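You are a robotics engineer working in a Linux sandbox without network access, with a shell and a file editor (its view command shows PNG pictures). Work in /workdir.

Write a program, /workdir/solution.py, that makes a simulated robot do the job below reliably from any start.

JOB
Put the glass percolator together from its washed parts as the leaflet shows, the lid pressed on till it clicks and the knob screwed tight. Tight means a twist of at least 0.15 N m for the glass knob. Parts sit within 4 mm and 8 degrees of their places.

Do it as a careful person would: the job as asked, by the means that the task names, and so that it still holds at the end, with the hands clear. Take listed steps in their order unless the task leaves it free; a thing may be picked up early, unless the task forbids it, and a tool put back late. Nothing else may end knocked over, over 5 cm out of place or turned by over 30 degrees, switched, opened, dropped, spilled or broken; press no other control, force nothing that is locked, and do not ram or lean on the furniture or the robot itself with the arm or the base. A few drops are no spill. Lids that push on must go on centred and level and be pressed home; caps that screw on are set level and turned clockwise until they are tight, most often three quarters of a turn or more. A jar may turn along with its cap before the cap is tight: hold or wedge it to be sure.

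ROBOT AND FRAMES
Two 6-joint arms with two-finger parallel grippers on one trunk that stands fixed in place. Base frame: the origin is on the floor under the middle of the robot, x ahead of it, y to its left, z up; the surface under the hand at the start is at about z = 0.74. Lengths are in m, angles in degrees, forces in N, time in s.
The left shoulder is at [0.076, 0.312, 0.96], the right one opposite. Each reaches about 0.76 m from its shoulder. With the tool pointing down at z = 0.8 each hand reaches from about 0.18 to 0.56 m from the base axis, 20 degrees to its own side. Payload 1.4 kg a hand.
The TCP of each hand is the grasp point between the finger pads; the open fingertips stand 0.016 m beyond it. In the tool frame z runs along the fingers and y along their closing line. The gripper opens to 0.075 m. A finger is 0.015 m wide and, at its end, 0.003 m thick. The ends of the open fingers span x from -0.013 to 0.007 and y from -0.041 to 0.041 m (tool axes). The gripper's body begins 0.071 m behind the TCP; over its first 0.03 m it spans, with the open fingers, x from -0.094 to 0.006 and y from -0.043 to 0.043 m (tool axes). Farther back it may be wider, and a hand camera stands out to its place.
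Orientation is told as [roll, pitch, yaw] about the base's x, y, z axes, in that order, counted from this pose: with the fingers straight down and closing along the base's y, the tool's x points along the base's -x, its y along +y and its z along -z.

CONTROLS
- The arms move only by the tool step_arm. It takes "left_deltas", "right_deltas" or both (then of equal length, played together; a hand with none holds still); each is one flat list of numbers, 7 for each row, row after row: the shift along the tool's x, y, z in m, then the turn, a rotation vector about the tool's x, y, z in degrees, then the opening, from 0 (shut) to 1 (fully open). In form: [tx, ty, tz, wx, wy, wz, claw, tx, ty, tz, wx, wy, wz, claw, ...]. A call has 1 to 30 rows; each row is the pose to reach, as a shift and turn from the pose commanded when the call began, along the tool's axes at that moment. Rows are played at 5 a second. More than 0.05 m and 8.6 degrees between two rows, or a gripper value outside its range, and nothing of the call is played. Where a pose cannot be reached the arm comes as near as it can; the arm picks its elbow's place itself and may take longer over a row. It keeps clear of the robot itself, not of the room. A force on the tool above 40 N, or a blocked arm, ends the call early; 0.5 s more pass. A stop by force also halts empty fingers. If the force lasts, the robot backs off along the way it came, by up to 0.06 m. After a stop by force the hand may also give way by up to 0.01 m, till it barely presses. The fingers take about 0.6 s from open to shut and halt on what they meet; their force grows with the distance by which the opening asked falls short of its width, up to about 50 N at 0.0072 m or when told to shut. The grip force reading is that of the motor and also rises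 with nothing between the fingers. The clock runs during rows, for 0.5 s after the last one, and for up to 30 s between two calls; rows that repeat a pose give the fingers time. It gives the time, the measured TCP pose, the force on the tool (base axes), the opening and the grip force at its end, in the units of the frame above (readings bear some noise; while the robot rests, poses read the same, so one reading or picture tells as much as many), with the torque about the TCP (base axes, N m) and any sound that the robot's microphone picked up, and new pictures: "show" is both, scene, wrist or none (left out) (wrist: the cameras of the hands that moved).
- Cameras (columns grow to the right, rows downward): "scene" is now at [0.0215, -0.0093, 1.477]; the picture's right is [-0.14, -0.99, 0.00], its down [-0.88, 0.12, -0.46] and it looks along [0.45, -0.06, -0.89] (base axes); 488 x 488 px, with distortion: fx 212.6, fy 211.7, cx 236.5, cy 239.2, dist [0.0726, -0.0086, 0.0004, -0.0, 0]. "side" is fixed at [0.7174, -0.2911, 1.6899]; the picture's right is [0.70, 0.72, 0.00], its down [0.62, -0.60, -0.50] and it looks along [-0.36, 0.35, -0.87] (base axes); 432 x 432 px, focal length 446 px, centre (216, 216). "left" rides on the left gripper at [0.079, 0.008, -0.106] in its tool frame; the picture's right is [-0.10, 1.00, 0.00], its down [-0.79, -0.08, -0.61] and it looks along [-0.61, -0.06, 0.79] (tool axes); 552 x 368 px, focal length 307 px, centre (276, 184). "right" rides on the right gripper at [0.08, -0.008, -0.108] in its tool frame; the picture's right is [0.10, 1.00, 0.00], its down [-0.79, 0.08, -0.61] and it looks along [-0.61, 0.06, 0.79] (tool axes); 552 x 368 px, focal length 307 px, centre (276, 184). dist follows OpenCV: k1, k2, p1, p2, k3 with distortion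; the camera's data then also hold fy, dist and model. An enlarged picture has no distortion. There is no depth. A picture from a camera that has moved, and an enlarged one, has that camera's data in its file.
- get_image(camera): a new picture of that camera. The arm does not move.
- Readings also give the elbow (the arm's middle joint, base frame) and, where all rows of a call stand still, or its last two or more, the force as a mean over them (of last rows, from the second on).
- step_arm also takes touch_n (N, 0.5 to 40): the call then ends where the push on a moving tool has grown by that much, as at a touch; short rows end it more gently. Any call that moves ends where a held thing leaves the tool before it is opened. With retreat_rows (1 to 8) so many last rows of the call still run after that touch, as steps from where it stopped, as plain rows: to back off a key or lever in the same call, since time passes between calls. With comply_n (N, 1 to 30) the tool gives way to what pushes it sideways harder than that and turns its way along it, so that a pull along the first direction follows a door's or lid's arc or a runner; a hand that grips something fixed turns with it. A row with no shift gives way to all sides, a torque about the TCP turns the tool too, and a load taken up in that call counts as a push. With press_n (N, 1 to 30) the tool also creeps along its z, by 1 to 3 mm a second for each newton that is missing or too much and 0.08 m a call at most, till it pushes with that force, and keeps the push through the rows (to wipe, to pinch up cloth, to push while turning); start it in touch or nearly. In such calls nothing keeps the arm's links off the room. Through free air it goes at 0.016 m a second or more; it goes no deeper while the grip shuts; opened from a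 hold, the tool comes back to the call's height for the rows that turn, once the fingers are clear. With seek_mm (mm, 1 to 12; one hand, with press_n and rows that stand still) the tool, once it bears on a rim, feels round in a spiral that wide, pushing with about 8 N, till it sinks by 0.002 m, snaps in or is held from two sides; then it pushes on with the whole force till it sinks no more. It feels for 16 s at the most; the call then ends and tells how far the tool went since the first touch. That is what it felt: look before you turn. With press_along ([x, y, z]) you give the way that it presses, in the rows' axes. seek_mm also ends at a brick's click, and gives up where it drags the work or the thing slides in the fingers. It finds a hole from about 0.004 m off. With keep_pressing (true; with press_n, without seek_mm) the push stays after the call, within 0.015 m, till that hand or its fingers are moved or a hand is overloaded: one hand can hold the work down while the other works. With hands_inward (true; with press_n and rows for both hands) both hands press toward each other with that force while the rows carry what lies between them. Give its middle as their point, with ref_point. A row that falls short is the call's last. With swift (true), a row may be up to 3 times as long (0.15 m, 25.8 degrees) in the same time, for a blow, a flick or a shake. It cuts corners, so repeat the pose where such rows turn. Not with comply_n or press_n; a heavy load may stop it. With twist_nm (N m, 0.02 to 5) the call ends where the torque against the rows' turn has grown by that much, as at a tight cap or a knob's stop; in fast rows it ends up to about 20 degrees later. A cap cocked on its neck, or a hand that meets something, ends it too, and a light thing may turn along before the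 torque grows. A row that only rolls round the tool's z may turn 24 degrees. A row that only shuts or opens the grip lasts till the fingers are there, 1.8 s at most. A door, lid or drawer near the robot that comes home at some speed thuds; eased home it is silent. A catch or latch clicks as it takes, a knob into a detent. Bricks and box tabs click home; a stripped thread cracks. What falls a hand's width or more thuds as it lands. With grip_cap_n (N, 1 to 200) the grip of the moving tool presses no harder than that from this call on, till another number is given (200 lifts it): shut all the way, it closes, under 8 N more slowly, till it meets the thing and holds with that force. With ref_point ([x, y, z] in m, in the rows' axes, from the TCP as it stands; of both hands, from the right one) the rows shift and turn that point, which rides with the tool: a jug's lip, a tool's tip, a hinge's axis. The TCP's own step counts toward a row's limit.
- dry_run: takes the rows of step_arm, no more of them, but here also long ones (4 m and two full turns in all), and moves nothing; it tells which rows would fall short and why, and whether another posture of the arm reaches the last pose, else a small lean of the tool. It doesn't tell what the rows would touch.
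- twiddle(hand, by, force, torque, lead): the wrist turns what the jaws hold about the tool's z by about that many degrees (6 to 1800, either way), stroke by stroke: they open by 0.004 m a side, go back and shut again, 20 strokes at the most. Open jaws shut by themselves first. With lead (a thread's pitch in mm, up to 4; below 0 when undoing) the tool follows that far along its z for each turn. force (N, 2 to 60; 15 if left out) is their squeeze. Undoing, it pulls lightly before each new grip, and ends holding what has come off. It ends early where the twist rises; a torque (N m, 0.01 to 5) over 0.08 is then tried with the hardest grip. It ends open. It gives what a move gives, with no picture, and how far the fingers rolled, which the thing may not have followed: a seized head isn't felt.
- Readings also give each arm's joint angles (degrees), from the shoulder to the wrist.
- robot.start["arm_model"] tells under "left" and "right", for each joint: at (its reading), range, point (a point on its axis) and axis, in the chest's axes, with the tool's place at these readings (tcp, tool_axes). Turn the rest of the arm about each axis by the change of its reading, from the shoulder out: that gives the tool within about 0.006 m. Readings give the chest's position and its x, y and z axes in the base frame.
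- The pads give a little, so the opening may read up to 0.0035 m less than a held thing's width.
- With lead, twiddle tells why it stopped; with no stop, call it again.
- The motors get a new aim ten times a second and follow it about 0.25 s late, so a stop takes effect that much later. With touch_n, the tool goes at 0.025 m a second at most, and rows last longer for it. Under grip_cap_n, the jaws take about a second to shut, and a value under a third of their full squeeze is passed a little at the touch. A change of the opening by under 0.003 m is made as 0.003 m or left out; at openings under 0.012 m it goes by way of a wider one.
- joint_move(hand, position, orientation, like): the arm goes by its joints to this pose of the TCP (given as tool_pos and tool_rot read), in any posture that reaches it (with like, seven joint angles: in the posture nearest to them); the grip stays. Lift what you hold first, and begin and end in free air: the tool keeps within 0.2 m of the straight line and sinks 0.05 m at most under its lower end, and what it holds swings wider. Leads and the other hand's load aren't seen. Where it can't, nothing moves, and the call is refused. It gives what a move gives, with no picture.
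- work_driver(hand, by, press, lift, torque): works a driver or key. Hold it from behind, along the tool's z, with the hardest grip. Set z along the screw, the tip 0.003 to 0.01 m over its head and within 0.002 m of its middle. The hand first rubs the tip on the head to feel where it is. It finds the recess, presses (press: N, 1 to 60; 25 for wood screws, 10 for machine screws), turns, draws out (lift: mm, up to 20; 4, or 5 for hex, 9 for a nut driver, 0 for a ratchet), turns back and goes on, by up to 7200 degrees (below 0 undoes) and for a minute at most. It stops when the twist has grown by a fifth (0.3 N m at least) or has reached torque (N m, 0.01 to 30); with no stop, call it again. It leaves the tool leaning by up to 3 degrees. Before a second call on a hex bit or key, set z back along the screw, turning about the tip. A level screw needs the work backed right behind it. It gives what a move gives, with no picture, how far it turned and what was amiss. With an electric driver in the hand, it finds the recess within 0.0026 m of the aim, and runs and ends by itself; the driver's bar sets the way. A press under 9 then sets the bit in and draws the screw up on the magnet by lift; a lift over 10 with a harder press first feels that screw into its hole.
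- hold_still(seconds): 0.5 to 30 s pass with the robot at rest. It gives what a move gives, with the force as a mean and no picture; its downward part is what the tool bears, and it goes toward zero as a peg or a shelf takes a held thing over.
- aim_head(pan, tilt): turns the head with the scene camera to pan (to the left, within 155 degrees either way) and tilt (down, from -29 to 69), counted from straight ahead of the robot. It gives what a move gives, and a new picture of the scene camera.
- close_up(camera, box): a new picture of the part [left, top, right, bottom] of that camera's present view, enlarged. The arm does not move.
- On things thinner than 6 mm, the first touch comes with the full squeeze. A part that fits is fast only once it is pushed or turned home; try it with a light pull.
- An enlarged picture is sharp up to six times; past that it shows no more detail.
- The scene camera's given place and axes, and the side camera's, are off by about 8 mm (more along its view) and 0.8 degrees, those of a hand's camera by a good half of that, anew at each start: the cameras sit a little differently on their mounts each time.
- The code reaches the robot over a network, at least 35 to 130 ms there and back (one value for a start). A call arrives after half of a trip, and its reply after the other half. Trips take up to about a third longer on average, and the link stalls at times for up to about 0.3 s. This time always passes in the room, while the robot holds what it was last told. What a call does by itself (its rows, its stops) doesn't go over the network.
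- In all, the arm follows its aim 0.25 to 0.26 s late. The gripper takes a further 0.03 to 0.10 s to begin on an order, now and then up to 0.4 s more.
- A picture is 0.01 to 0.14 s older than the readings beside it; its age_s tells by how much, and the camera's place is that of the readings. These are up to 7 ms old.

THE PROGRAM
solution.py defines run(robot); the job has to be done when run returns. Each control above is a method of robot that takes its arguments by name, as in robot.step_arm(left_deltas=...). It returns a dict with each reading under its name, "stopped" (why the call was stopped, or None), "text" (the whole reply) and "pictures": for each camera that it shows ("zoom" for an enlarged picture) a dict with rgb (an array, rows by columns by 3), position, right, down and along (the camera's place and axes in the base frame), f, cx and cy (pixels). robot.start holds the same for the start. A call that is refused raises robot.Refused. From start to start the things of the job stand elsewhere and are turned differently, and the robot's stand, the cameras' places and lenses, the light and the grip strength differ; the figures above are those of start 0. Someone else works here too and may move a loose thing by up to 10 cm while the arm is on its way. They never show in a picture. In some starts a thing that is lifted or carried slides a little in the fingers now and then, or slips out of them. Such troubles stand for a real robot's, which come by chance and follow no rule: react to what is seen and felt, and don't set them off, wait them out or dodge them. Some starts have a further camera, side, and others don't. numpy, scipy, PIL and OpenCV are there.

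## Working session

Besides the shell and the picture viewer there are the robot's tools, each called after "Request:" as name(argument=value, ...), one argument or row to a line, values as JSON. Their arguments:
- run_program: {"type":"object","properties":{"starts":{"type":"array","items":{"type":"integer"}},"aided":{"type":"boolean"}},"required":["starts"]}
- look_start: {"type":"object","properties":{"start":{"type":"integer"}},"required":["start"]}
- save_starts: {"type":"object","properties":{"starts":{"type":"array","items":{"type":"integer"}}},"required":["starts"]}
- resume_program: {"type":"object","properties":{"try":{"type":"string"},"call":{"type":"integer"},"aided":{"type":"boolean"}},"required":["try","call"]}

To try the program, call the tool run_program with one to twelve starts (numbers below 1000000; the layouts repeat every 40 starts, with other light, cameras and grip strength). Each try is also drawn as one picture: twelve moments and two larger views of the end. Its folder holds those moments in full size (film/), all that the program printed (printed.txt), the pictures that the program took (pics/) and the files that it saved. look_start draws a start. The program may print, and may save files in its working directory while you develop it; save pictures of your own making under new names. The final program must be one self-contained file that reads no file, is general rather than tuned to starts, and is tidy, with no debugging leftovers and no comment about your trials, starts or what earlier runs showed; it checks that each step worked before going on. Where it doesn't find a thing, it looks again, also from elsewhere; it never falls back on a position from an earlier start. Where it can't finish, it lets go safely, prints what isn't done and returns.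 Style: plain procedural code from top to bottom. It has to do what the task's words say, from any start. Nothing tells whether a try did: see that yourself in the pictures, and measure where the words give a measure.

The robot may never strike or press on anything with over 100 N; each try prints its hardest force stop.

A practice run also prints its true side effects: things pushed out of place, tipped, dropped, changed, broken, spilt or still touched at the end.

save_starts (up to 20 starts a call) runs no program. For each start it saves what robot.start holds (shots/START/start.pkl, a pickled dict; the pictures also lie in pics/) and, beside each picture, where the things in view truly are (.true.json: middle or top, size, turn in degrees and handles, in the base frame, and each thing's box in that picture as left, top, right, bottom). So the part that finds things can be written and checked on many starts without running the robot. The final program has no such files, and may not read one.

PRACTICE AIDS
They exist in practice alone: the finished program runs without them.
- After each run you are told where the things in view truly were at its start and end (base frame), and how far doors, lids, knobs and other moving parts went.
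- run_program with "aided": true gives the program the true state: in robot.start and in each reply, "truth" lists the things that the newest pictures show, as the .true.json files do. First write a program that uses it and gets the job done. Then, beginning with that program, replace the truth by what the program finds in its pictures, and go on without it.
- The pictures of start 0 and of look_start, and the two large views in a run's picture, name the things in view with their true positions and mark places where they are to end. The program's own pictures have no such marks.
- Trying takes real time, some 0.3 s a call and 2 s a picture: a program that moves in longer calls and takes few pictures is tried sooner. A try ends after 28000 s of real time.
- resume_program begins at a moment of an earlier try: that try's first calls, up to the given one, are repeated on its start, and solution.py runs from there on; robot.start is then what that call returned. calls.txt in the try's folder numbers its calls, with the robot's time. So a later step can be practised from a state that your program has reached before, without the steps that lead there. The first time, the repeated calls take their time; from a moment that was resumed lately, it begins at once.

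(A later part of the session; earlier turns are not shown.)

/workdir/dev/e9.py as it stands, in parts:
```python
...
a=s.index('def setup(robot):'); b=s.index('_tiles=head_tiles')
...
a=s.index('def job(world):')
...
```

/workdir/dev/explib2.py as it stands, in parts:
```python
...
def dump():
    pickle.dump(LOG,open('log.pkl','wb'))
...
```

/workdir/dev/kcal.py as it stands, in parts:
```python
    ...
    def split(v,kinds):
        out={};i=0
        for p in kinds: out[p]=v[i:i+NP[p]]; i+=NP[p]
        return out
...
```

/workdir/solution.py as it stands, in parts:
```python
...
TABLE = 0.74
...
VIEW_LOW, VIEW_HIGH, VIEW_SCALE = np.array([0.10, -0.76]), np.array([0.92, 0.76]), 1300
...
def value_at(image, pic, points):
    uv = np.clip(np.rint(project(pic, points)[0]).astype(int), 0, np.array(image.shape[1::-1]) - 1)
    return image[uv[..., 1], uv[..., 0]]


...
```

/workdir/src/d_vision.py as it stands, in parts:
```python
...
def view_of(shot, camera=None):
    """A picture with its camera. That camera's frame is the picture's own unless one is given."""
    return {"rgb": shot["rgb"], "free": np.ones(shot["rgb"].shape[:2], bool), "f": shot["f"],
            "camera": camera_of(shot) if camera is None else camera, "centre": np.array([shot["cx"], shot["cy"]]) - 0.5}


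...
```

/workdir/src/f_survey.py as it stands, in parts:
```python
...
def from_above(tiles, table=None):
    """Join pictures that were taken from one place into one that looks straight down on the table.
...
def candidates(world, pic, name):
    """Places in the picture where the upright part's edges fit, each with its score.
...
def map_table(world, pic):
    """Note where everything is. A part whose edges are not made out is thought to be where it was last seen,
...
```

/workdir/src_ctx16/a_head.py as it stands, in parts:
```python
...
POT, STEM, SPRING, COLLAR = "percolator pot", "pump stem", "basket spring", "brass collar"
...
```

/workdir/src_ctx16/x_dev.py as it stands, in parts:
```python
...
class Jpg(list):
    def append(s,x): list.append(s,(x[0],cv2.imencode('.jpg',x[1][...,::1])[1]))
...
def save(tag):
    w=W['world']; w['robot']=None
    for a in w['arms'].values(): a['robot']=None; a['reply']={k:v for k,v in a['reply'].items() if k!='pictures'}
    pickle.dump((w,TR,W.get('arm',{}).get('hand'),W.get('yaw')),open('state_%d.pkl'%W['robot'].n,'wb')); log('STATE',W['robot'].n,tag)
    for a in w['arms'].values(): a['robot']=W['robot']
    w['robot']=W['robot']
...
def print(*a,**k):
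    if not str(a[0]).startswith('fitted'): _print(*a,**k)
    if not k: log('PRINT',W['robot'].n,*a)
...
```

```bash
cd /workdir; cat src/f_survey.py
```

```text
# ---------------------------------------------------------------- finding the parts with the head camera

VIEW_LOW, VIEW_HIGH, VIEW_SCALE = np.array([0.10, -0.76]), np.array([0.92, 0.76]), 1300


def head_tile(robot, shot, corners):
    """An enlarged picture from the head camera that takes in these points."""
    x = project({"camera": camera_of(shot), "f": 1, "centre": 0}, corners)[0]
    k1, k2, _, _, k3 = shot.get("dist", np.zeros(5))
    r2 = (x ** 2).sum(1, keepdims=True)
    uv = x * shot["f"] * (1 + k1 * r2 + k2 * r2 ** 2 + k3 * r2 ** 3) + [shot["cx"], shot["cy"]]
    size = np.array(shot["rgb"].shape[1::-1])
    half = size * np.clip((np.ptp(uv, axis=0) / size).max() + 0.01, 0.17, 0.99) / 2
    middle = np.clip((uv.min(0) + uv.max(0)) / 2, half, size - half)
    return view_of(robot.close_up(camera="scene", box=np.r_[middle - half, middle + half].tolist())["pictures"]["zoom"])


def head_tiles(robot):
    """Enlarged pictures of the whole table."""
    shot = robot.aim_head(pan=0, tilt=60)["pictures"]["scene"]
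    xs, ys = (VIEW_LOW[0], 0.46, VIEW_HIGH[0]), np.linspace(VIEW_LOW[1], VIEW_HIGH[1], 5)
    return [head_tile(robot, shot, np.array([[x, y, TABLE] for x in xs[i:i + 2] for y in ys[j:j + 2]]))
            for i in range(2) for j in range(4)]


def from_above(tiles, table=None):
    """Join pictures that were taken from one place into one that looks straight down on the table.
    The table's extent is found in it unless that is given."""
    eye = tiles[0]["camera"][:3, 3]
    size = tuple(np.rint((VIEW_HIGH - VIEW_LOW) * VIEW_SCALE).astype(int)[::-1].tolist())
    cy, cx = (VIEW_HIGH - eye[:2]) * VIEW_SCALE + 0.5
    rays = np.c_[[0, -1 / VIEW_SCALE, 0], [-1 / VIEW_SCALE, 0, 0], np.r_[VIEW_HIGH, TABLE] - eye]
    rgb, best = np.zeros(size[::-1] + (3,), np.uint8), np.zeros(size[::-1], np.float32)
    for tile in tiles:
        warp = np.c_[tile["f"] * np.eye(3, 2), np.r_[tile["centre"], 1]] @ tile["camera"][:3, :3].T @ rays
        depth = cv2.distanceTransform(np.pad(tile["free"][1:-1, 1:-1], 1).astype(np.uint8), cv2.DIST_C, 3)
        inside = cv2.warpPerspective(depth, warp, size, flags=cv2.WARP_INVERSE_MAP)
        warped = cv2.warpPerspective(tile["rgb"], warp, size, flags=cv2.WARP_INVERSE_MAP | cv2.INTER_CUBIC)
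        rgb[inside > best] = warped[inside > best]
        best = np.maximum(best, inside)
    pic = prepare({"rgb": rgb, "position": eye, "right": [0, -1, 0], "down": [-1, 0, 0], "along": -UP,
                   "f": VIEW_SCALE * (eye[2] - TABLE), "cx": cx, "cy": cy})
    pic["free"] = cv2.erode((best > 0).astype(np.uint8), disc(0.003)) > 0
    slopes = np.hypot(pic["gx"][::3, ::3], pic["gy"][::3, ::3])[pic["free"][::3, ::3]]
    pic["grain"] = float(np.median(slopes.sum(1))) * 0.7
    see_table(pic)
    if table is not None:
        pic["table"] = table & pic["free"]
    return pic


def disc(radius):
    return cv2.getStructuringElement(cv2.MORPH_ELLIPSE, (2 * int(radius * VIEW_SCALE) + 1,) * 2)


def blobs(mask, least):
    """The connected patches of a mask that are larger than so many square metres, the largest first."""
    _, labels, stats, _ = cv2.connectedComponentsWithStats(mask.astype(np.uint8))
    return [labels == k for k in 1 + np.argsort(-stats[1:, 4]) if stats[k, 4] > least * VIEW_SCALE ** 2]


def pixels(mask):
    return np.argwhere(mask)[:, ::-1].astype(np.int32)


def value_at(image, pic, points):
    uv = np.clip(np.rint(project(pic, points)[0]).astype(int), 0, np.array(image.shape[1::-1]) - 1)
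    return image[uv[..., 1], uv[..., 0]]


def see_table(pic):
    """Mark in the picture what has the table's colour, how much warmer in colour the rest is, how full of edges it is,
    and the table's extent."""
    light = pic["lab"][..., 0]
    pic["busy"] = np.minimum(np.hypot(pic["gx"][..., 0], pic["gy"][..., 0]) / (0.04 * light + 3 * pic["grain"]), 1)
    hue = cv2.GaussianBlur(pic["lab"][..., 1:], (0, 0), 1.0)
    hue /= cv2.GaussianBlur(light, (0, 0), 1.0)[..., None] + 8
    middle = np.array([[x, y, TABLE] for x in np.linspace(0.2, 0.6, 20) for y in np.linspace(-0.45, 0.45, 20)])
    samples = value_at(hue, pic, middle)[value_at(pic["free"], pic, middle)]
    alike = (np.linalg.norm(samples[:, None] - samples, axis=2) < 0.04) * np.linalg.norm(samples, axis=1)
    own = np.median(samples[alike[alike.sum(1).argmax()] > 0], axis=0)
    pic["warm"] = hue[..., 0] - own[0]
    pic["bare"] = pic["free"] & (np.hypot(pic["warm"], hue[..., 1] - own[1]) < max(0.45 * np.linalg.norm(own), 0.04))
    bare = cv2.morphologyEx(pic["bare"].astype(np.uint8), cv2.MORPH_OPEN, disc(0.006))
    patches = blobs(bare, 0.004)
    hull = cv2.convexHull(pixels(patches[0])[::7]) if patches else np.zeros((3, 2), np.int32)
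    pic["table"] = cv2.fillConvexPoly(np.zeros_like(bare), hull, 1) > 0


def standing_things(pic):
    """Boxes for the leaflet and other large things at the back, from the line where each meets the table."""
    other = cv2.morphologyEx((pic["table"] & ~pic["bare"]).astype(np.uint8), cv2.MORPH_CLOSE, disc(0.004))
    boxes, eye = [], pic["camera"][:3, 3] * [1, 1, 0]
    border = cv2.erode(pic["table"].astype(np.uint8), disc(0.005), borderValue=0) == 0
    for blob in blobs(cv2.morphologyEx(other, cv2.MORPH_OPEN, disc(0.036)), 0.004):
        points = onto_plane(pic, pixels(blob)[::5], TABLE)
        island = blob.sum() < 0.011 * VIEW_SCALE ** 2 and not (blob & border).any()
        if island or np.hypot(*points[:, :2].T).max() < 0.78:
            continue
        bearing, distance = np.rint(2 * heading(points - eye)), np.hypot(*(points - eye)[:, :2].T)
        front = np.array([points[bearing == b][distance[bearing == b].argmin()] for b in np.unique(bearing)])
        backs = level(heading(front.mean(0)) + np.arange(-50, 50.1, 0.5))
        depth = backs @ front.T
        votes = (np.abs(depth[..., None] - depth[:, None]) < 0.003).sum(2)
        k, i = np.unravel_index(votes.argmax(), votes.shape)
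        along = np.cross(UP, backs[k])
        span = front[np.abs(depth[k] - depth[k, i]) < 0.04] @ along
        lean = turn(along * np.radians(18 if np.ptp(span) > 0.25 else 0))
        pose = frame(lean @ np.c_[backs[k], along, UP], backs[k] * depth[k, i] + UP * TABLE)
        boxes.append((pose, np.array([0, span.min() - 0.015, -0.02]), np.array([0.15, span.max() + 0.015, 0.29])))
        pic["table"] &= cv2.dilate(blob.astype(np.uint8), disc(0.008)) == 0
    return boxes


def find_board(pic):
    """The wooden board's pose, or None. A part of it may be hidden under the robot."""
    wood = cv2.morphologyEx(((pic["warm"] > 0.27) & pic["table"]).astype(np.uint8), cv2.MORPH_OPEN, disc(0.003))
    votes = (wood - 1.0 * pic["bare"])[::3, ::3].astype(np.float32)
    across = np.arange(-42, 43) * 3 / VIEW_SCALE
    offsets = np.dstack(np.broadcast_arrays(-across[:, None], -across, 0))
    best = 0.0015 * (VIEW_SCALE / 3) ** 2, None
    for yaw in np.arange(0, 180, 3.0):
        shape = (np.abs(offsets @ level(yaw)) < 0.087) & (np.abs(offsets @ level(yaw + 90)) < 0.033)
        match = cv2.filter2D(votes, -1, shape.astype(np.float32), borderType=cv2.BORDER_CONSTANT)
        _, score, _, uv = cv2.minMaxLoc(match)
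        if score > best[0]:
            middle = onto_plane(pic, np.array(uv) * 3, TABLE + 0.011) - UP * 0.011
            best = score, frame(turn(UP * np.radians(yaw)), middle)
    return best[1]


def rests_on(world, name, at):
    """The height of what a part at this point stands on: the table, the board, or the board's blocks for the ring."""
    if world["board"] is None or name == POT:
        return TABLE
    x, y, _ = np.abs(carry(np.linalg.inv(world["board"]), at))
    if name == RING and np.hypot(x - BLOCKS, y) < 0.014:
        return TABLE + 0.020
    return TABLE + 0.012 * (x < 0.085 and y < 0.032)


def candidates(world, pic, name):
    """Places in the picture where the upright part's edges fit, each with its score.
    A closed pot is found by its lid."""
    closed = name == POT and LID in world["stack"]
    m, lift, found = MODELS[LID if closed else name], UP * (PLACE[LID][2] if closed else 0.015 * (name == RING)), []
    step = 0.07 if SIZE[name][1] > 0.1 else 0.13
    for x in np.arange(VIEW_LOW[0] + step / 2, VIEW_HIGH[0] - 0.06, step):
        for y in np.arange(VIEW_LOW[1] + step / 2, VIEW_HIGH[1], step):
            middle = np.array([x, y, TABLE])
            if value_at(pic["table"], pic, middle + step / 2 * level(np.arange(0, 360, 45))).any():
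                scale = project(pic, middle + lift + UP * m["at"][:, 2].mean())[1] / pic["f"]
                for score, shift in slide(m, upright(middle + lift), pic, int(step / 2 / scale) + 3, 1.3):
                    found.append((score, middle + pic["camera"][:3, :2] @ shift * scale))
    out = []
    for _, at in sorted(found, key=lambda x: -x[0]):
        inside = value_at(pic["table"], pic, np.array([at, at - level(0) * (SIZE[name][0] + 0.015)])).any()
        if len(out) < 8 and inside and all(np.linalg.norm(at - other) > 0.004 for _, other in out):
            pose, score, _ = fit(m, upright(at + lift), [pic], (0.01, 0.01, 0.008, 0.7, 0.7, 0.01), spans=(4, 3, 2, 2))
            middle = m["at"][:, 2].mean() * UP
            uv, height = project(pic, carry(pose, middle))[0], middle[2] + lift[2] * closed
            ground = rests_on(world, name, onto_plane(pic, uv, TABLE + 0.01 + height))
            out.append((score, onto_plane(pic, uv, ground + height) - UP * height))
    return out


HANDLE = np.array([[52, 111], [62, 112], [72, 108], [79, 98], [82, 85], [82, 70], [81, 55]]) / 1000
SPOUT = np.array([[-48, 105], [-56, 118], [-64, 132]]) / 1000


def with_handle(pic, at):
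    """The pot's pose, with x toward its black handle."""
    yaws = np.arange(0, 360, 3.0)
    points = at + level(yaws)[:, None] * HANDLE[:, :1] + UP * HANDLE[:, 1:]
    light = value_at(cv2.blur(pic["lab"][..., 0], (7, 7)), pic, points).mean(1)
    return frame(turn(UP * np.radians(yaws[light.argmin()])), at)


def covered(pic, name, pose):
    """How much the part covers each pixel of the picture: fully, or a little where it is the pot's glass."""
    mask = np.zeros(pic["free"].shape, np.float32)
    edge = np.rint(outline(MODELS[name], pose, pic)[1]).astype(np.int32)
    height = MODELS[name]["at"][:, 2]
    if name == POT:
        base = project(pic, pose[:3, 3] + 0.046 * level(np.arange(0, 360, 20)))[0].astype(np.int32)
        cv2.fillConvexPoly(mask, cv2.convexHull(np.vstack([edge, base])), 0.25)
        lines = [project(pic, carry(pose, np.insert(path, 1, 0, axis=1)))[0].astype(np.int32)
                 for path in (HANDLE, SPOUT)]
        cv2.polylines(mask, lines, False, 1, 40)
        cv2.polylines(mask, [cv2.convexHull(edge[height > 0.13])], True, 1, 10)
        return mask
    for piece in (edge[height < 0.02], edge[height > 0.015]) if name == STEM else (edge,):
        cv2.fillConvexPoly(mask, cv2.convexHull(piece), 1)
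    return cv2.dilate(mask, disc(0.0016))


def spring_pixels(pic, taken):
    """The spring is too fine to be found by its edges from afar: it is a small, steel-grey spot full of edges."""
    left = (taken < 1) & pic["table"]
    steel = ~pic["bare"] & (pic["warm"] > 0) & (pic["warm"] < 0.32)
    small, large = disc(0.0055), disc(0.0165)
    kernel = np.pad(small / small.sum(), (len(large) - len(small)) // 2) - 0.6 * large / large.sum()
    cues = [np.maximum(cv2.filter2D((left * cue).astype(np.float32), -1, kernel), 0) for cue in (steel, pic["busy"])]
    score = np.sqrt(cues[0] * cues[1]) * (1 - taken) * cv2.erode(pic["table"].astype(np.uint8), disc(0.008))
    v, u = np.nonzero((score >= cv2.dilate(score, disc(0.012))) & (score > 0.4))
    return np.c_[u, v][np.argsort(-score[v, u])]


def ring_pixels(pic, taken):
    """The ring is the only red thing on the table."""
    red = (pic["lab"][..., 2] > 0.2 * pic["lab"][..., 0] + 2) & ~pic["bare"] & pic["table"] & (taken == 0)
    red = cv2.morphologyEx(red.astype(np.uint8), cv2.MORPH_CLOSE, disc(0.005))
    patches = [pixels(blob) for blob in blobs(red, 0.0001)]
    return [(uv.min(0) + uv.max(0)) / 2 for uv in patches if np.ptp(uv, axis=0).max() < 0.055 * VIEW_SCALE]


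def island_pixels(world, pic, taken, name):
    """Patches on the table that nothing known accounts for and that are about as large as the part. Solid ones come
    first; but of a fallen part that mirrors the table, only the outline shows."""
    wood = np.zeros(taken.shape, np.uint8)
    if world["board"] is not None:
        corners = carry(world["board"], box_corners(BOARD) * [1.05, 1.15, 1])
        cv2.fillConvexPoly(wood, cv2.convexHull(project(pic, corners)[0].astype(np.int32)), 1)
    odd = ((pic["busy"] > 0.9) | ~pic["bare"] & (wood == 0)) & (cv2.dilate(taken, disc(0.003)) == 0)
    odd = cv2.morphologyEx(odd.astype(np.uint8), cv2.MORPH_CLOSE, disc(0.002))
    area, found = np.pi * SIZE[name][0] ** 2, []
    for blob in blobs(cv2.morphologyEx(odd, cv2.MORPH_OPEN, disc(0.004)), 0.3 * area):
        if pic["table"][blob].mean() > 0.95 and blob.sum() < 4 * area * VIEW_SCALE ** 2:
            depth = cv2.distanceTransform(blob.astype(np.uint8), cv2.DIST_L2, 3)
            found.append((abs(np.log(blob.sum() / area / VIEW_SCALE ** 2)), pixels(depth > 0.7 * depth.max()).mean(0)))
    inland = cv2.erode(pic["table"].astype(np.uint8), disc(0.012)) > 0
    for blob in blobs(odd & (wood == 0) & pic["table"], 0.15 * area) if name == world["handled"] else ():
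        hull = cv2.convexHull(pixels(blob))
        size = cv2.contourArea(hull) / area / VIEW_SCALE ** 2
        if 0.5 < size < 4 and inland[blob].mean() > 0.7:
            found.append((2 + abs(np.log(size)), cv2.minEnclosingCircle(hull)[0]))
    return [uv for _, uv in sorted(found, key=lambda x: x[0])]


def fallen_stem(pic, spots):
    """The stem's pose, if it is found lying near one of these points."""
    tilt = TIPPED[STEM][0][0]
    for at in spots:
        poses = [resting(STEM, at - 0.04 * level(yaw), yaw, tilt) for yaw in np.arange(0, 360, 4.0)]
        pose, score, _ = locate(MODELS[STEM], poses, pic, 0.06, 0, 12, tilt=3)
        if score > SEEN[STEM] and least_found(MODELS[STEM], pose, pic) > score / 2:
            at = onto_plane(pic, project(pic, carry(pose, heart(STEM)))[0], carry(poses[0], heart(STEM))[2])
            return resting(STEM, np.r_[at[:2], TABLE], heading(pose[:3, 2]), tilt)
    return None


def guess_pose(world, pic, taken, name):
    """The likeliest pose for a part whose edges have not been made out upright, or None."""
    if name == SPRING:
        uv = spring_pixels(pic, taken)
    elif name == RING:
        uv = ring_pixels(pic, taken)
    else:
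        uv = island_pixels(world, pic, taken, name)
    spots = onto_plane(pic, np.reshape(uv, (-1, 2)), TABLE + (0.012 if name == RING else min(SIZE[name][1] / 2, 0.018)))
    spots = [np.r_[at[:2], rests_on(world, name, at)] for at in spots if at[0] < 0.76]
    fallen = fallen_stem(pic, spots[:4]) if name == STEM else None
    return next((upright(at) for at in spots if misses(world, name, at) == 0), None) if fallen is None else fallen


def misses(world, name, at):
    """How often a hand has looked for the part there in vain."""
    return sum(part == name and np.hypot(*(at - spot)[:2]) < 0.02 for part, spot in world["not at"])


# The share of its edges that the head camera has to find for the part to count as seen.
SEEN = {POT: 0.35, STEM: 0.36, COLLAR: 0.52, BASKET: 0.5, FILTER: 0.55, PLATE: 0.5, LID: 0.37, RING: 0.5, KNOB: 0.3}


def find_parts(world, pic, names):
    """Give each of these parts the best place in the picture that no surer part has taken.
    Also gives how much of each pixel is accounted for by them."""
    places = [(score / SEEN[name], name, upright(at)) for name in names if name != SPRING
              for score, at in candidates(world, pic, name) if misses(world, name, at) < 2]
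    found, taken = {}, np.zeros(pic["free"].shape, np.float32)
    for sureness, name, pose in sorted(places, key=lambda x: -x[0] - 10 * (x[1] == POT and x[0] > 1.3)):
        if sureness < 1 or name in found:
            continue
        pose = with_handle(pic, pose[:3, 3]) if name == POT else pose
        own = covered(pic, name, pose)
        apart = all(np.hypot(*(pose - there)[:2, 3]) > max(SIZE[name][0], SIZE[other][0])
                    for other, there in found.items())
        if apart and taken[own > 0].mean() < 0.7:
            found[name], taken = pose, np.maximum(taken, own)
            for part, there in world["stack"].items() if name == POT else ():
                taken = np.maximum(taken, covered(pic, part, pose @ there))
    return found, taken


def loose_parts(world):
    """The pot, and the parts that are neither in it nor in a hand."""
    held = [arm["held"] for arm in world["arms"].values()]
    return [name for name in SIZE if name not in world["stack"] and name not in held]


def map_table(world, pic):
    """Note where everything is. A part whose edges are not made out is thought to be where it was last seen,
    if that place is hidden, or else at the likeliest odd spot."""
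    around = 0.02 * level(np.arange(0, 360, 30))
    hidden = {name: pose for name, pose in world["parts"].items()
              if name not in world["rough"] and value_at(pic["bare"], pic, pose[:3, 3] + around).mean() < 0.4}
    world["boxes"] = standing_things(pic)
    world["board"] = find_board(pic)
    world["parts"], taken = find_parts(world, pic, loose_parts(world))
    world["table"], world["rough"] = pic["table"], set()
    for name in sorted(set(loose_parts(world)) - set(world["parts"]), key=list(SIZE).index):
        pose = hidden[name] if name in hidden else guess_pose(world, pic, taken, name)
        if pose is not None:
            world["parts"][name] = pose
            world["rough"].add(name)
            taken = np.maximum(taken, covered(pic, name, pose))
    grid = np.array([[x, y, TABLE] for x in np.arange(0.25, 0.6, 0.03) for y in np.arange(-0.48, 0.5, 0.03)])
    world["spots"] = grid[value_at(cv2.erode(pic["table"].astype(np.uint8), disc(0.05)), pic, grid) > 0]


def survey(world):
    """Fold the arms away and find everything on the table."""
    for arm in world["arms"].values():
        park(world, arm)
    map_table(world, from_above(head_tiles(world["robot"])))
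```

```bash
cd /workdir; cat src/k_main.py; cat runs/085_start202/pics/015_zoom.json; head -30 runs/085_start202/calls.txt | cut -c1-160
```

```text
# ---------------------------------------------------------------- the job

MOST_TROUBLES = 12
# A step may end in a trouble that it has noticed, or over a picture or a pose that cannot be reckoned with.
SETBACKS = Trouble, ValueError, LookupError, cv2.error


def back_off(world):
    """Bring both hands up clear of the work, and note it if a part has left the fingers."""
    for arm in world["arms"].values():
        if arm["adrift"]:
            take_up_aim(arm)
            world["margin"] += 0.003
        if not arm["held"] and arm["gap"] < arm["opening"] - 0.002:
            set_gap(arm, arm["opening"] + 0.01)
        centres, radii = body_balls(arm, joints(arm), arm["opening"], load(arm))
        by = TABLE + 0.18 - (centres[:, 2] - radii).min()
        if by > 0:
            goal = shifted(tool_pose(arm), stand_off(world, None, tool_pose(arm)[:3, 3]) * [1, 1, 0])
            rises = inverse(arm, shifted(goal, np.outer(np.linspace(0, by, 9)[1:], UP)), joints(arm), 1.0)[0]
            glide(arm, rises, pace=0.5)
        if arm["adrift"]:
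            take_up_aim(arm)
            arm["adrift"] = False
        if arm["held"] and arm["opening"] < SHUT:
            let_go(arm, 0.03)


def search_areas(world):
    """The patches of the table to search, each with an arm and poses for it to look from. First come the places that
    the head camera cannot see: behind the pot, and along the robot's own body."""
    for arm in world["arms"].values() if POT in world["parts"] else ():
        middle = pot_axis(world) * [1.26, 1.26, 1]
        out = heading(middle - arm["base"])
        goals = [frame(turn(level(out - 90) * np.radians(lean)) @ attitude(out + yaw, 0),
                       middle + 0.22 * UP - lean / 220 * level(out) - 0.04 * level(out + yaw))
                 for lean in (0, 20, 35) for yaw in (0, 40, -40, 80, -80)]
        yield arm, goals, middle + 0.04 * level(np.array([180, 120, 240, 60, 300, 0]) + out)
    for x in (0.155, 0.38):
        for y in (0.16, 0.44, -0.16, -0.44):
            goals = [frame(attitude(0, pitch), [x + ahead, y, 0.94]) for pitch in (15, 0) for ahead in (0.07, 0.1)]
            corners = np.array([[x + dx, y + dy, TABLE] for dy in (-0.15, 0, 0.15) for dx in (0, 0.13)])
            yield world["arms"]["left" if y > 0 else "right"], goals, corners


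def hand_views(world):
    """Look at the table with the hands, patch by patch."""
    table = world["table"].copy()
    edge, last = np.rint((VIEW_HIGH[0] - np.array([0.26, 0.152])) * VIEW_SCALE).astype(int)
    table[edge:last] = table[edge]
    for arm, goals, corners in search_areas(world):
        gap = None if arm["held"] else 0.01
        try:
            view = vantage(world, arm, goals, corners, 0, gap or arm["opening"])
        except Trouble:
            continue
        park(world, arm["other"])
        travel(world, arm, view, gap)
        tiles = [snap(arm, points, 0.03) for points in (corners[:4], corners[2:], corners + [0.13, 0, 0])]
        yield from_above(tiles, table)


def fell_into_place(world, name):
    """Look whether a part that has left the fingers above the pot has ended up where it belongs."""
    costs = place_costs(world, name)
    arm = world["arms"][min(costs, key=lambda hand: costs[hand].min())]
    park(world, arm["other"])
    come_to_pot(world, arm, [frame(attitude(*viewpoint(world, arm, name)), pot_axis(world, 0.21))], 0.05)
    world["stack"][name] = upright(UP * PLACE[name][2])
    if in_place(world, arm, name):
        world["parts"].pop(name, None)
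        return True
    del world["stack"][name]
    if name in world["parts"]:
        world["over pot"] = None
    return False


def search(world, name):
    """Find a part that the head camera does not show: it may be hidden."""
    poses = []
    for pic in hand_views(world):
        if POT in world["parts"]:
            pic["table"] &= cv2.dilate(covered(pic, POT, world["parts"][POT]), disc(0.015)) == 0
        found, taken = find_parts(world, pic, loose_parts(world))
        for other in set(world["parts"]) - world["rough"]:
            taken = np.maximum(taken, covered(pic, other, world["parts"][other]))
        pose = found[name] if name in found else guess_pose(world, pic, taken, name)
        if name in found or pose is not None and not standing(pose):
            poses = [pose]
            break
        poses += [] if pose is None else [pose]
    if not poses:
        world["not at"] = []
        raise Trouble("the %s is nowhere to be seen" % name)
    world["parts"][name] = poses[0]
    world["rough"].add(name)


def set_aside(world, arm):
    """Set the held part down on the table, where it will be easy to take again."""
    name, pitch = arm["held"], np.clip(held_pitch(arm), PITCHES[0], PITCHES[-1])
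    put_down(world, arm, *best_spot(world, arm, name, pitch, *rate_spots(world, name, tool_pose(arm)[:3, 3]))[1])


def advance(world, name, anew):
    """Make the next move with this part: into the pot, or first to a better place on the table.
    With anew, a part that is still in the hand is set down to be gripped afresh."""
    for arm in world["arms"].values():
        if arm["held"]:
            pitch = held_pitch(arm)
            askew = abs(arm["grasp"][1, 2]) > 0.25 or not -45 < pitch < -5
            awkward = anew or askew or best_place(world, arm, name, pitch)[1] > 6
            return set_aside(world, arm) if awkward else place(world, arm, name)
    lost = name not in world["parts"] or name in world["rough"]
    if lost and name == world["over pot"] != LID and fell_into_place(world, name):
        return
    if name not in world["parts"]:
        return search(world, name)
    cost, *move = route(world, name)
    if cost > 9 and make_room(world, name, cost):
        return
    if cost == np.inf:
        return drag(world, name)
    arm, yaw, pitch, goal = move
    note("route", name, cost=cost, left=arm["hand"] == "left", yaw=yaw, pitch=pitch, goal=np.r_[goal[0], goal[1:]] if goal else 0)
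    park(world, arm["other"])
    if not pick(world, arm, name, yaw, pitch):
        return
    if goal:
        return put_down(world, arm, *goal)
    return set_aside(world, arm) if arm["slipped"] else place(world, arm, name)


def recover(world):
    """Back off and look at everything again. A part that has slipped is first set down, before it falls."""
    back_off(world)
    for arm in world["arms"].values():
        slipped, arm["slipped"] = arm["slipped"], False
        if slipped and arm["held"]:
            set_aside(world, arm)
    survey(world)
    world["stale"] = False


def finish_step(world, name):
    """Go on with one part till it is in its place. After any trouble, begin with a fresh look."""
    troubles = 0
    for _ in range(3 * MOST_TROUBLES):
        try:
            if world["stale"]:
                recover(world)
            if POT not in world["parts"]:
                search(world, POT)
            if name not in world["stack"]:
                advance(world, name, troubles % 2 == 0)
            if name in world["stack"]:
                return screw_knob(world) if name == KNOB else slide_back(world)
        except (*SETBACKS, world["robot"].Refused) as trouble:
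            print("%s: %s" % (name, trouble))
            troubles, world["stale"] = troubles + 1, True
            if name == RING:
                # The ring counts only once it has been seen to lie flat.
                world["stack"].pop(RING, None)
            if troubles == MOST_TROUBLES:
                break
    raise Trouble("the %s could not be fitted" % name)


def clear_hands(world):
    """Set down what is still held, and fold both arms away."""
    for _ in range(3):
        try:
            back_off(world)
            for arm in world["arms"].values():
                if arm["held"]:
                    set_aside(world, arm)
            for arm in world["arms"].values():
                park(world, arm)
            return
        except (*SETBACKS, world["robot"].Refused) as trouble:
            print("while clearing the hands: %s" % trouble)


def new_world(robot):
    """All that is known of the work. parts holds the poses of the pot and the loose parts, and stack those of the
    fitted parts in the pot's frame; rough names the parts whose place is only guessed."""
    arms = {hand: new_arm(robot, hand) for hand in HANDS}
    for hand, other in zip(HANDS, HANDS[::-1]):
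        arms[hand]["other"] = arms[other]
    for arm in arms.values():
        ready_arm(arm)
    return {"robot": robot, "arms": arms, "parts": {}, "stack": {}, "rough": set(), "boxes": [], "board": None,
            "spots": np.zeros((0, 3)), "not at": [], "failed": [], "handled": None, "over pot": None,
            "pot home": None, "margin": 0.014, "stale": True}


def run(robot):
    world, to_do = new_world(robot), list(ORDER)
    try:
        for arm in world["arms"].values():
            find_mount(arm)
        while to_do:
            finish_step(world, to_do[0])
            print("fitted: the %s" % to_do.pop(0))
    except Trouble as trouble:
        print("giving up: %s" % trouble)
    clear_hands(world)
    print("not done: " + ", ".join(to_do) if to_do else "The percolator is put together.")
{"position": [0.0259, 0.0001, 1.4805], "right": [0.0006, -1.0, 0.0], "down": [-0.866, -0.0005, -0.5001], "along": [0.5001, 0.0003, -0.866], "f": 631.4, "cx": -161.3, "cy": 96.2, "age_s": 0.072}1 1.4 s step_arm
2 1.4 s close_up
3 2.8 s step_arm
4 2.9 s close_up
5 4.6 s step_arm
6 4.7 s close_up
7 6.2 s step_arm
8 6.3 s close_up
9 11.8 s step_arm
10 17.8 s step_arm
11 18.9 s aim_head
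12 18.9 s close_up
13 19.0 s close_up
14 19.1 s close_up
15 19.1 s close_up
16 19.2 s close_up
17 19.2 s close_up
18 19.3 s close_up
19 19.3 s close_up
20 32.5 s step_arm
21 32.5 s close_up
22 32.6 s close_up
23 32.6 s close_up
24 39.8 s step_arm
25 39.9 s close_up
26 39.9 s close_up
27 40.0 s close_up
28 47.1 s step_arm
29 53.9 s step_arm
30 53.9 s close_up
```

```bash
cd /workdir; cat > dev/t21.py <<'E'
import sys,json,pickle,time
from PIL import Image
G={'__name__':'s'}; exec(open('/workdir/solution.py').read(),G); globals().update(G)
def load(run,idx):
    out=[]
    for i in idx:
        j=json.load(open(f'/workdir/runs/{run}/pics/{i:03d}_zoom.json'))
        j=j.get('camera',j) if isinstance(j.get('camera',None),dict) else j
        j['rgb']=np.array(Image.open(f'/workdir/runs/{run}/pics/{i:03d}_zoom.png').convert('RGB'))
        out.append(j)
    return out
if __name__=='s': pass
T=load('085_start202',range(15,23))
print({k:v for k,v in T[0].items() if k!='rgb'})
E
python3 dev/t21.py
```

```text
{'position': [0.0259, 0.0001, 1.4805], 'right': [0.0006, -1.0, 0.0], 'down': [-0.866, -0.0005, -0.5001], 'along': [0.5001, 0.0003, -0.866], 'f': 631.4, 'cx': -161.3, 'cy': 96.2, 'age_s': 0.072}
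```

```bash
cd /workdir; cat >> dev/t21.py <<'E'
def survey_pic(run,idx=range(15,23)):
    return from_above([view_of(t) for t in load(run,idx)])
pic=survey_pic('085_start202')
c=candidates({'stack':{},'board':None},pic,POT)
for s,at in c: print(round(s,3),at.round(3))
im=pic['rgb'].copy()
cs,_=cv2.findContours(pic['table'].astype(np.uint8),cv2.RETR_LIST,cv2.CHAIN_APPROX_SIMPLE); cv2.drawContours(im,cs,-1,(255,0,0),2)
Image.fromarray(im).resize((im.shape[1]*2//3,im.shape[0]*2//3)).save('/workdir/tmp/a.png')
w={'arms':{},'stack':{},'not at':[],'parts':{},'rough':set(),'handled':None}; map_table(w,pic)
print({n.split()[1]:(1000*p[:3,3]).round(1).tolist() for n,p in w['parts'].items()},w['rough'])
E
python3 dev/t21.py
```

```text
{'position': [0.0259, 0.0001, 1.4805], 'right': [0.0006, -1.0, 0.0], 'down': [-0.866, -0.0005, -0.5001], 'along': [0.5001, 0.0003, -0.866], 'f': 631.4, 'cx': -161.3, 'cy': 96.2, 'age_s': 0.072}
0.595 [0.461 0.009 0.74 ]
0.372 [0.469 0.009 0.74 ]
0.358 [0.45  0.009 0.74 ]
0.151 [ 0.446 -0.198  0.74 ]
0.204 [0.44  0.008 0.74 ]
0.049 [ 0.239 -0.688  0.74 ]
0.117 [ 0.248 -0.688  0.74 ]
0.129 [0.678 0.078 0.74 ]
{'lid': [525.5, -234.5, 740.0], 'stem': [608.9, 118.4, 740.0], 'basket': [454.9, -116.3, 740.0], 'spring': [400.0, 702.9, 740.0], 'collar': [137.5, -426.2, 740.0], 'filter': [252.9, -446.1, 740.0], 'plate': [239.4, 473.1, 740.0], 'knob': [226.9, -516.3, 740.0]} {'basket spring', 'glass knob', 'mesh filter', 'spreader plate', 'brass collar'}
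```

View /workdir/tmp/a.png

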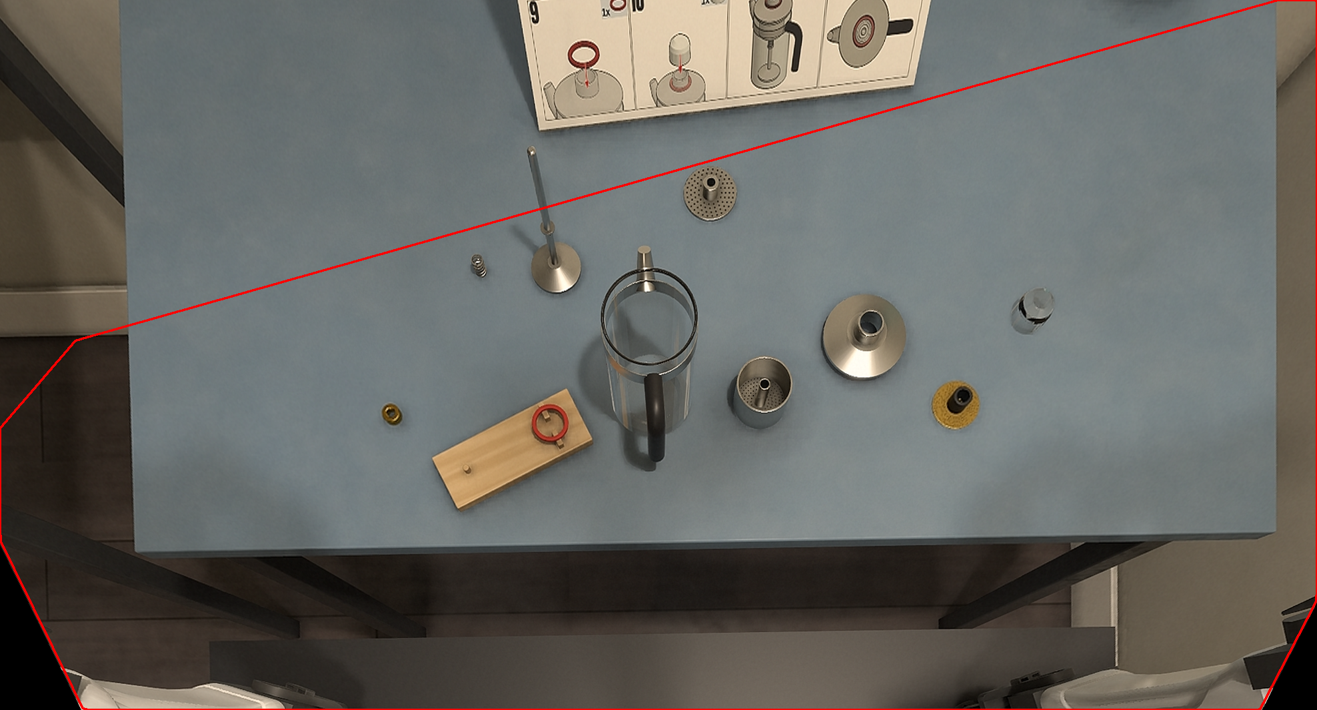

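```bash
cd /workdir; cat dev/sv.py | head -60; ls runs/*/tiles.pkl | wc -l; sed -n '/^def prepare/,/^def /p' src/d_vision.py src/e_eye.py | head -60; ls shots | wc -l
```

```text
from lib import *
use('a_head.py','b_arm.py','c_plan.py','d_vision.py','e_eye.py','f_survey.py','g_pick.py','h_place.py')
def logs():
    out={}
    for f in sorted(glob.glob('/workdir/runs/01[23]_*/log.pkl')): out[int(f.split('start')[1].split('/')[0])]=f
    for f in sorted(glob.glob('/workdir/runs/*/tiles.pkl')): out[int(f.split('start')[1].split('/')[0])]=f
    return out
def get(s):
    f=logs()[s]; d=pickle.load(open(f,'rb'))
    tiles=d[0] if 'tiles' in f else [r['pic'] for r in d[0] if r['tag']=='head tile']
    return tiles,d[1]
def tpose(TR,n):
    t=TR[n]; c=np.array(t['centre']); c[2]=t['foot_top_z'][0]
    if n==POT: c-=0.0118*level(t['yaw'])
    return frame(turn(UP*np.radians(t['yaw'])),c)
def world_of(s):
    c='/workdir/tmp/w%d.pkl'%s
    if os.path.exists(c): return pickle.load(open(c,'rb'))
    tiles,TR=get(s); tiles=[t if "camera" in t else prepare(t) for t in tiles]; w={'arms':{},'stack':{},'not at':[],'margin':0.016,'pot top':0.15}; map_table(w,from_above(tiles)); pickle.dump((w,TR),open(c,'wb')); return w,TR
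141
def prepare(shot, camera=None):
    """A picture with its gradients in brightness and in two contrasts of colour."""
    lab = cv2.transform(shot["rgb"].astype(np.float32), np.array([[1 / 3] * 3, [0.6, 0, -0.6], [0.35, -0.7, 0.35]]))
    cv2.GaussianBlur(lab, (0, 0), 0.8, dst=lab)
    gx, gy = cv2.Sobel(lab, -1, 1, 0, scale=0.125), cv2.Sobel(lab, -1, 0, 1, scale=0.125)
    grain = float(np.median(np.sqrt((gx[::3, ::3] ** 2 + gy[::3, ::3] ** 2).sum(2))))
    return dict(view_of(shot, camera), lab=lab, gx=gx, gy=gy, grain=grain)


def camera_of(shot):
28
```

```bash
cd /workdir; cat > dev/t22.py <<'E'
import sys,json,pickle,time,glob,os
from PIL import Image
G={'__name__':'s'}; exec(open('/workdir/solution.py').read(),G); globals().update(G)
def first_tiles(d):
    sc=sorted(int(os.path.basename(f)[:3]) for f in glob.glob(d+'/pics/[0-9][0-9][0-9]_scene.png'))
    sc=[i for i in sc if i>0]
    if not sc: return None
    out=[]
    for i in range(sc[0]+1,sc[0]+9):
        f=f'{d}/pics/{i:03d}_zoom'
        if not os.path.exists(f+'.png'): return None
        j=json.load(open(f+'.json')); j['rgb']=np.array(Image.open(f+'.png').convert('RGB')); out.append(view_of(j))
    return out
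def runs():
    out={}
    for d in sorted(glob.glob('/workdir/runs/*_start*')):
        if int(os.path.basename(d)[:3])<30: continue
        out.setdefault(int(d.split('start')[-1].split('_')[0]),[]).append(d)
    return out
if __name__=='s' and 't22' in sys.argv[0]:
    os.makedirs('/workdir/tmp/above',exist_ok=True)
    for s,ds in sorted(runs().items()):
        for d in ds[::-1]:
            t=first_tiles(d)
            if t: break
        if not t: print(s,'none'); continue
        try: pic=from_above(t)
        except Exception as e: print(s,d,e); continue
        pickle.dump(d,open(f'/workdir/tmp/above/{s}.run','wb'))
        light=pic['lab'][...,0]; hue=cv2.GaussianBlur(pic['lab'][...,1:],(0,0),1.0); hue/=cv2.GaussianBlur(light,(0,0),1.0)[...,None]+8
        P=np.array([[x,y,TABLE] for x in np.linspace(.35,.6,20) for y in np.linspace(-.45,.45,30)])
        own=np.median(value_at(hue,pic,P),axis=0)
        tb=pic['table']; col=tb[:,tb.shape[1]//2]; front=VIEW_HIGH[0]-np.nonzero(col)[0].max()/VIEW_SCALE
        print(s,s%40,'own',own.round(3),'front %.3f'%front,'area %.3f'%(tb.sum()/VIEW_SCALE**2),'bare %.2f'%value_at(pic['bare'],pic,P).mean(),flush=True)
E
time python3 dev/t22.py
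```

```text
0 0 own [-0.149 -0.006] front 0.161 area 0.939 bare 0.88
1 1 own [-0.094 -0.018] front 0.182 area 0.939 bare 0.88
2 2 own [-0.166 -0.014] front 0.284 area 0.840 bare 0.88
3 3 own [-0.096 -0.013] front 0.192 area 0.963 bare 0.86
4 4 own [-0.077 -0.032] front 0.238 area 0.892 bare 0.88
5 5 own [-0.102 -0.011] front 0.222 area 0.902 bare 0.85
6 6 own [-0.115 -0.016] front 0.225 area 0.886 bare 0.89
7 7 own [-0.081 -0.022] front 0.182 area 0.924 bare 0.85
8 8 own [-0.151 -0.012] front 0.144 area 0.884 bare 0.88
9 9 own [-0.144 -0.003] front 0.182 area 0.893 bare 0.91
10 10 own [-0.12  -0.014] front 0.261 area 0.626 bare 0.63
11 11 own [-0.147 -0.02 ] front 0.229 area 0.897 bare 0.87
12 12 own [-0.131 -0.022] front 0.196 area 0.904 bare 0.92
13 13 own [-0.123 -0.011] front 0.229 area 0.889 bare 0.87
14 14 own [-0.173 -0.005] front 0.151 area 0.952 bare 0.95
15 15 own [-0.155 -0.011] front 0.159 area 0.891 bare 0.86
16 16 own [-0.118 -0.023] front 0.195 area 0.945 bare 0.91
17 17 own [-0.121 -0.007] front 0.136 area 0.915 bare 0.88
18 18 own [-0.108 -0.02 ] front 0.184 area 0.970 bare 0.86
19 19 own [-0.156 -0.015] front 0.214 area 0.898 bare 0.91
20 20 own [-0.04   0.004] front 0.235 area 0.852 bare 0.86
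21 21 own [-0.112 -0.021] front 0.184 area 0.937 bare 0.88
22 22 own [-0.096 -0.01 ] front 0.142 area 0.919 bare 0.92
23 23 own [-0.148 -0.016] front 0.285 area 0.847 bare 0.87
24 24 own [-0.185 -0.008] front 0.155 area 0.878 bare 0.86
25 25 own [-0.139 -0.03 ] front 0.192 area 0.959 bare 0.89
26 26 own [-0.165 -0.026] front 0.222 area 0.900 bare 0.90
27 27 own [-0.114 -0.017] front 0.194 area 0.959 bare 0.84
28 28 own [-0.096 -0.03 ] front 0.192 area 0.954 bare 0.84
29 29 own [-0.11  -0.023] front 0.149 area 0.914 bare 0.89
30 30 own [-0.155 -0.019] front 0.182 area 0.957 bare 0.89
31 31 own [-0.122  0.002] front 0.154 area 0.903 bare 0.90
32 32 own [-0.136 -0.032] front 0.146 area 0.870 bare 0.90
33 33 own [-0.14  -0.015] front 0.184 area 0.938 bare 0.94
34 34 own [-0.109 -0.015] front 0.290 area 0.790 bare 0.88
35 35 own [-0.164 -0.014] front 0.137 area 0.910 bare 0.93
36 36 own [-0.081 -0.034] front 0.232 area 0.869 bare 0.88
37 37 own [-0.198 -0.019] front 0.188 area 0.957 bare 0.93
38 38 own [-0.138 -0.019] front 0.248 area 0.872 bare 0.89
39 39 own [-0.171 -0.023] front 0.203 area 0.930 bare 0.88
40 0 own [-0.17  -0.002] front 0.132 area 1.021 bare 0.89
41 1 own [-0.118 -0.024] front 0.190 area 0.939 bare 0.88
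42 2 own [-0.134 -0.028] front 0.278 area 0.819 bare 0.86
43 3 own [-0.123 -0.011] front 0.175 area 0.922 bare 0.86
44 4 own [-0.131 -0.01 ] front 0.235 area 0.888 bare 0.90
45 5 own [-0.114 -0.036] front 0.224 area 0.898 bare 0.87
46 6 own [-0.118 -0.024] front 0.225 area 0.906 bare 0.89
47 7 own [-0.144 -0.016] front 0.181 area 0.915 bare 0.88
48 8 own [-0.109 -0.017] front 0.118 area 0.908 bare 0.86
49 9 own [-0.163 -0.007] front 0.182 area 0.879 bare 0.93
50 10 own [-0.136 -0.022] front 0.278 area 0.633 bare 0.63
51 11 own [-0.208 -0.003] front 0.233 area 0.878 bare 0.88
52 12 own [-0.143 -0.   ] front 0.196 area 0.916 bare 0.92
53 13 own [-0.09  -0.022] front 0.229 area 0.888 bare 0.86
54 14 own [-0.176 -0.019] front 0.132 area 0.944 bare 0.95
55 15 own [-0.135 -0.01 ] front 0.130 area 0.930 bare 0.85
56 16 own [-0.11  -0.022] front 0.182 area 0.920 bare 0.90
57 17 own [-0.116 -0.016] front 0.135 area 0.898 bare 0.87
58 18 own [-0.096 -0.027] front 0.181 area 0.930 bare 0.86
59 19 own [-0.059 -0.012] front 0.237 area 0.882 bare 0.84
60 20 own [-0.09  -0.008] front 0.246 area 0.834 bare 0.85
61 21 own [-0.192 -0.017] front 0.195 area 0.952 bare 0.89
62 22 own [-0.098 -0.027] front 0.137 area 0.929 bare 0.92
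63 23 own [-0.105 -0.026] front 0.284 area 0.831 bare 0.87
64 24 own [-0.11  -0.016] front 0.160 area 0.848 bare 0.83
65 25 own [-0.156 -0.013] front 0.189 area 0.963 bare 0.90
66 26 own [-0.197 -0.025] front 0.222 area 0.916 bare 0.88
67 27 own [-0.144 -0.016] front 0.187 area 0.945 bare 0.87
72 32 own [-0.107 -0.016] front 0.134 area 0.914 bare 0.89
80 0 own [-0.174 -0.02 ] front 0.135 area 0.914 bare 0.90
81 1 own [-0.132 -0.009] front 0.201 area 0.955 bare 0.86
82 2 own [-0.108 -0.02 ] front 0.304 area 0.816 bare 0.86
83 3 own [-0.189 -0.026] front 0.198 area 0.935 bare 0.89
84 4 own [-0.203 -0.028] front 0.220 area 0.911 bare 0.92
85 5 own [-0.212 -0.016] front 0.238 area 0.897 bare 0.91
86 6 own [-0.036 -0.019] front 0.242 area 0.898 bare 0.91
87 7 own [-0.143 -0.032] front 0.177 area 0.914 bare 0.87
88 8 own [-0.144 -0.017] front 0.150 area 0.925 bare 0.89
89 9 own [-0.098 -0.031] front 0.184 area 0.965 bare 0.89
90 10 own [-0.129 -0.008] front 0.271 area 0.637 bare 0.63
91 11 own [-0.122 -0.023] front 0.226 area 0.903 bare 0.86
92 12 own [-0.157 -0.004] front 0.194 area 0.921 bare 0.94
93 13 own [-0.175 -0.024] front 0.225 area 0.878 bare 0.89
94 14 own [-0.216 -0.013] front 0.125 area 0.922 bare 0.94
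95 15 own [-0.126 -0.024] front 0.133 area 0.904 bare 0.83
96 16 own [-0.136 -0.022] front 0.191 area 0.936 bare 0.89
97 17 own [-0.112  0.005] front 0.143 area 0.933 bare 0.88
98 18 own [-0.151 -0.009] front 0.189 area 0.962 bare 0.86
99 19 own [-0.169 -0.014] front 0.217 area 0.902 bare 0.90
100 20 own [-0.173 -0.015] front 0.235 area 0.858 bare 0.89
101 21 own [-0.097 -0.038] front 0.179 area 0.973 bare 0.86
102 22 own [-0.118 -0.006] front 0.132 area 0.912 bare 0.92
103 23 own [-0.07  -0.014] front 0.288 area 0.817 bare 0.87
104 24 own [-0.097 -0.009] front 0.158 area 0.848 bare 0.84
105 25 own [-0.191 -0.02 ] front 0.192 area 0.962 bare 0.91
106 26 own [-0.169 -0.011] front 0.255 area 0.876 bare 0.87
107 27 own [-0.108 -0.021] front 0.193 area 0.952 bare 0.87
112 32 own [-0.105 -0.018] front 0.147 area 0.894 bare 0.90
120 0 own [-0.133 -0.027] front 0.163 area 0.886 bare 0.88
121 1 own [-0.16 -0.03] front 0.196 area 0.949 bare 0.88
122 2 own [-0.135 -0.037] front 0.277 area 0.817 bare 0.86
123 3 own [-0.176 -0.02 ] front 0.191 area 0.934 bare 0.88
124 4 own [-0.149 -0.01 ] front 0.236 area 0.900 bare 0.89
125 5 own [-0.144 -0.007] front 0.239 area 0.867 bare 0.88
126 6 own [-0.122 -0.011] front 0.239 area 0.893 bare 0.87
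127 7 own [-0.144 -0.013] front 0.179 area 0.924 bare 0.86
128 8 own [-0.154 -0.023] front 0.147 area 0.911 bare 0.89
129 9 own [-0.127 -0.026] front 0.188 area 0.953 bare 0.91
130 10 own [-0.129 -0.017] front 0.275 area 0.643 bare 0.64
131 11 own [-0.09  -0.024] front 0.228 area 0.898 bare 0.84
132 12 own [-0.078 -0.027] front 0.182 area 0.893 bare 0.92
133 13 own [-0.177 -0.01 ] front 0.232 area 0.878 bare 0.89
152 32 own [-0.162 -0.006] front 0.133 area 0.942 bare 0.90
192 32 own [-0.159 -0.023] front 0.142 area 0.918 bare 0.90
200 0 own [-0.158 -0.004] front 0.161 area 0.930 bare 0.88
201 1 own [-0.169 -0.024] front 0.191 area 0.910 bare 0.90
202 2 own [-0.04 -0.02] front 0.101 area 0.922 bare 0.05
203 3 own [-0.226  0.002] front 0.198 area 0.943 bare 0.90
204 4 own [-0.125 -0.047] front 0.232 area 0.881 bare 0.88
205 5 own [-0.141 -0.026] front 0.224 area 0.915 bare 0.88
206 6 own [-0.165 -0.021] front 0.244 area 0.880 bare 0.89
207 7 own [-0.121 -0.014] front 0.189 area 0.891 bare 0.87
208 8 own [-0.126 -0.028] front 0.126 area 0.930 bare 0.88
209 9 own [-0.153 -0.023] front 0.185 area 0.955 bare 0.91
210 10 own [-0.12  -0.026] front 0.255 area 0.641 bare 0.64
215 15 own [-0.156 -0.014] front 0.152 area 0.943 bare 0.88
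217 17 own [-0.168 -0.005] front 0.161 area 0.951 bare 0.90
220 20 own [-0.2    0.003] front 0.241 area 0.853 bare 0.89
221 21 own [-0.077 -0.032] front 0.175 area 0.922 bare 0.87
222 22 own [-0.113 -0.019] front 0.136 area 0.879 bare 0.93
223 23 own [-0.078 -0.027] front 0.275 area 0.822 bare 0.86
226 26 own [-0.131 -0.024] front 0.226 area 0.896 bare 0.89
232 32 own [-0.16  -0.017] front 0.138 area 0.958 bare 0.91
262 22 own [-0.168 -0.022] front 0.145 area 0.947 bare 0.94
272 32 own [-0.137 -0.011] front 0.149 area 0.943 bare 0.90
312 32 own [-0.147 -0.02 ] front 0.151 area 0.917 bare 0.92
352 32 own [-0.176 -0.021] front 0.131 area 0.932 bare 0.91
392 32 own [-0.126 -0.025] front 0.138 area 0.953 bare 0.90
432 32 own [-0.123 -0.023] front 0.137 area 0.943 bare 0.90
472 32 own [-0.173 -0.024] front 0.138 area 0.901 bare 0.89
real	1m49.978s
user	1m36.055s
sys	0m5.463s
```

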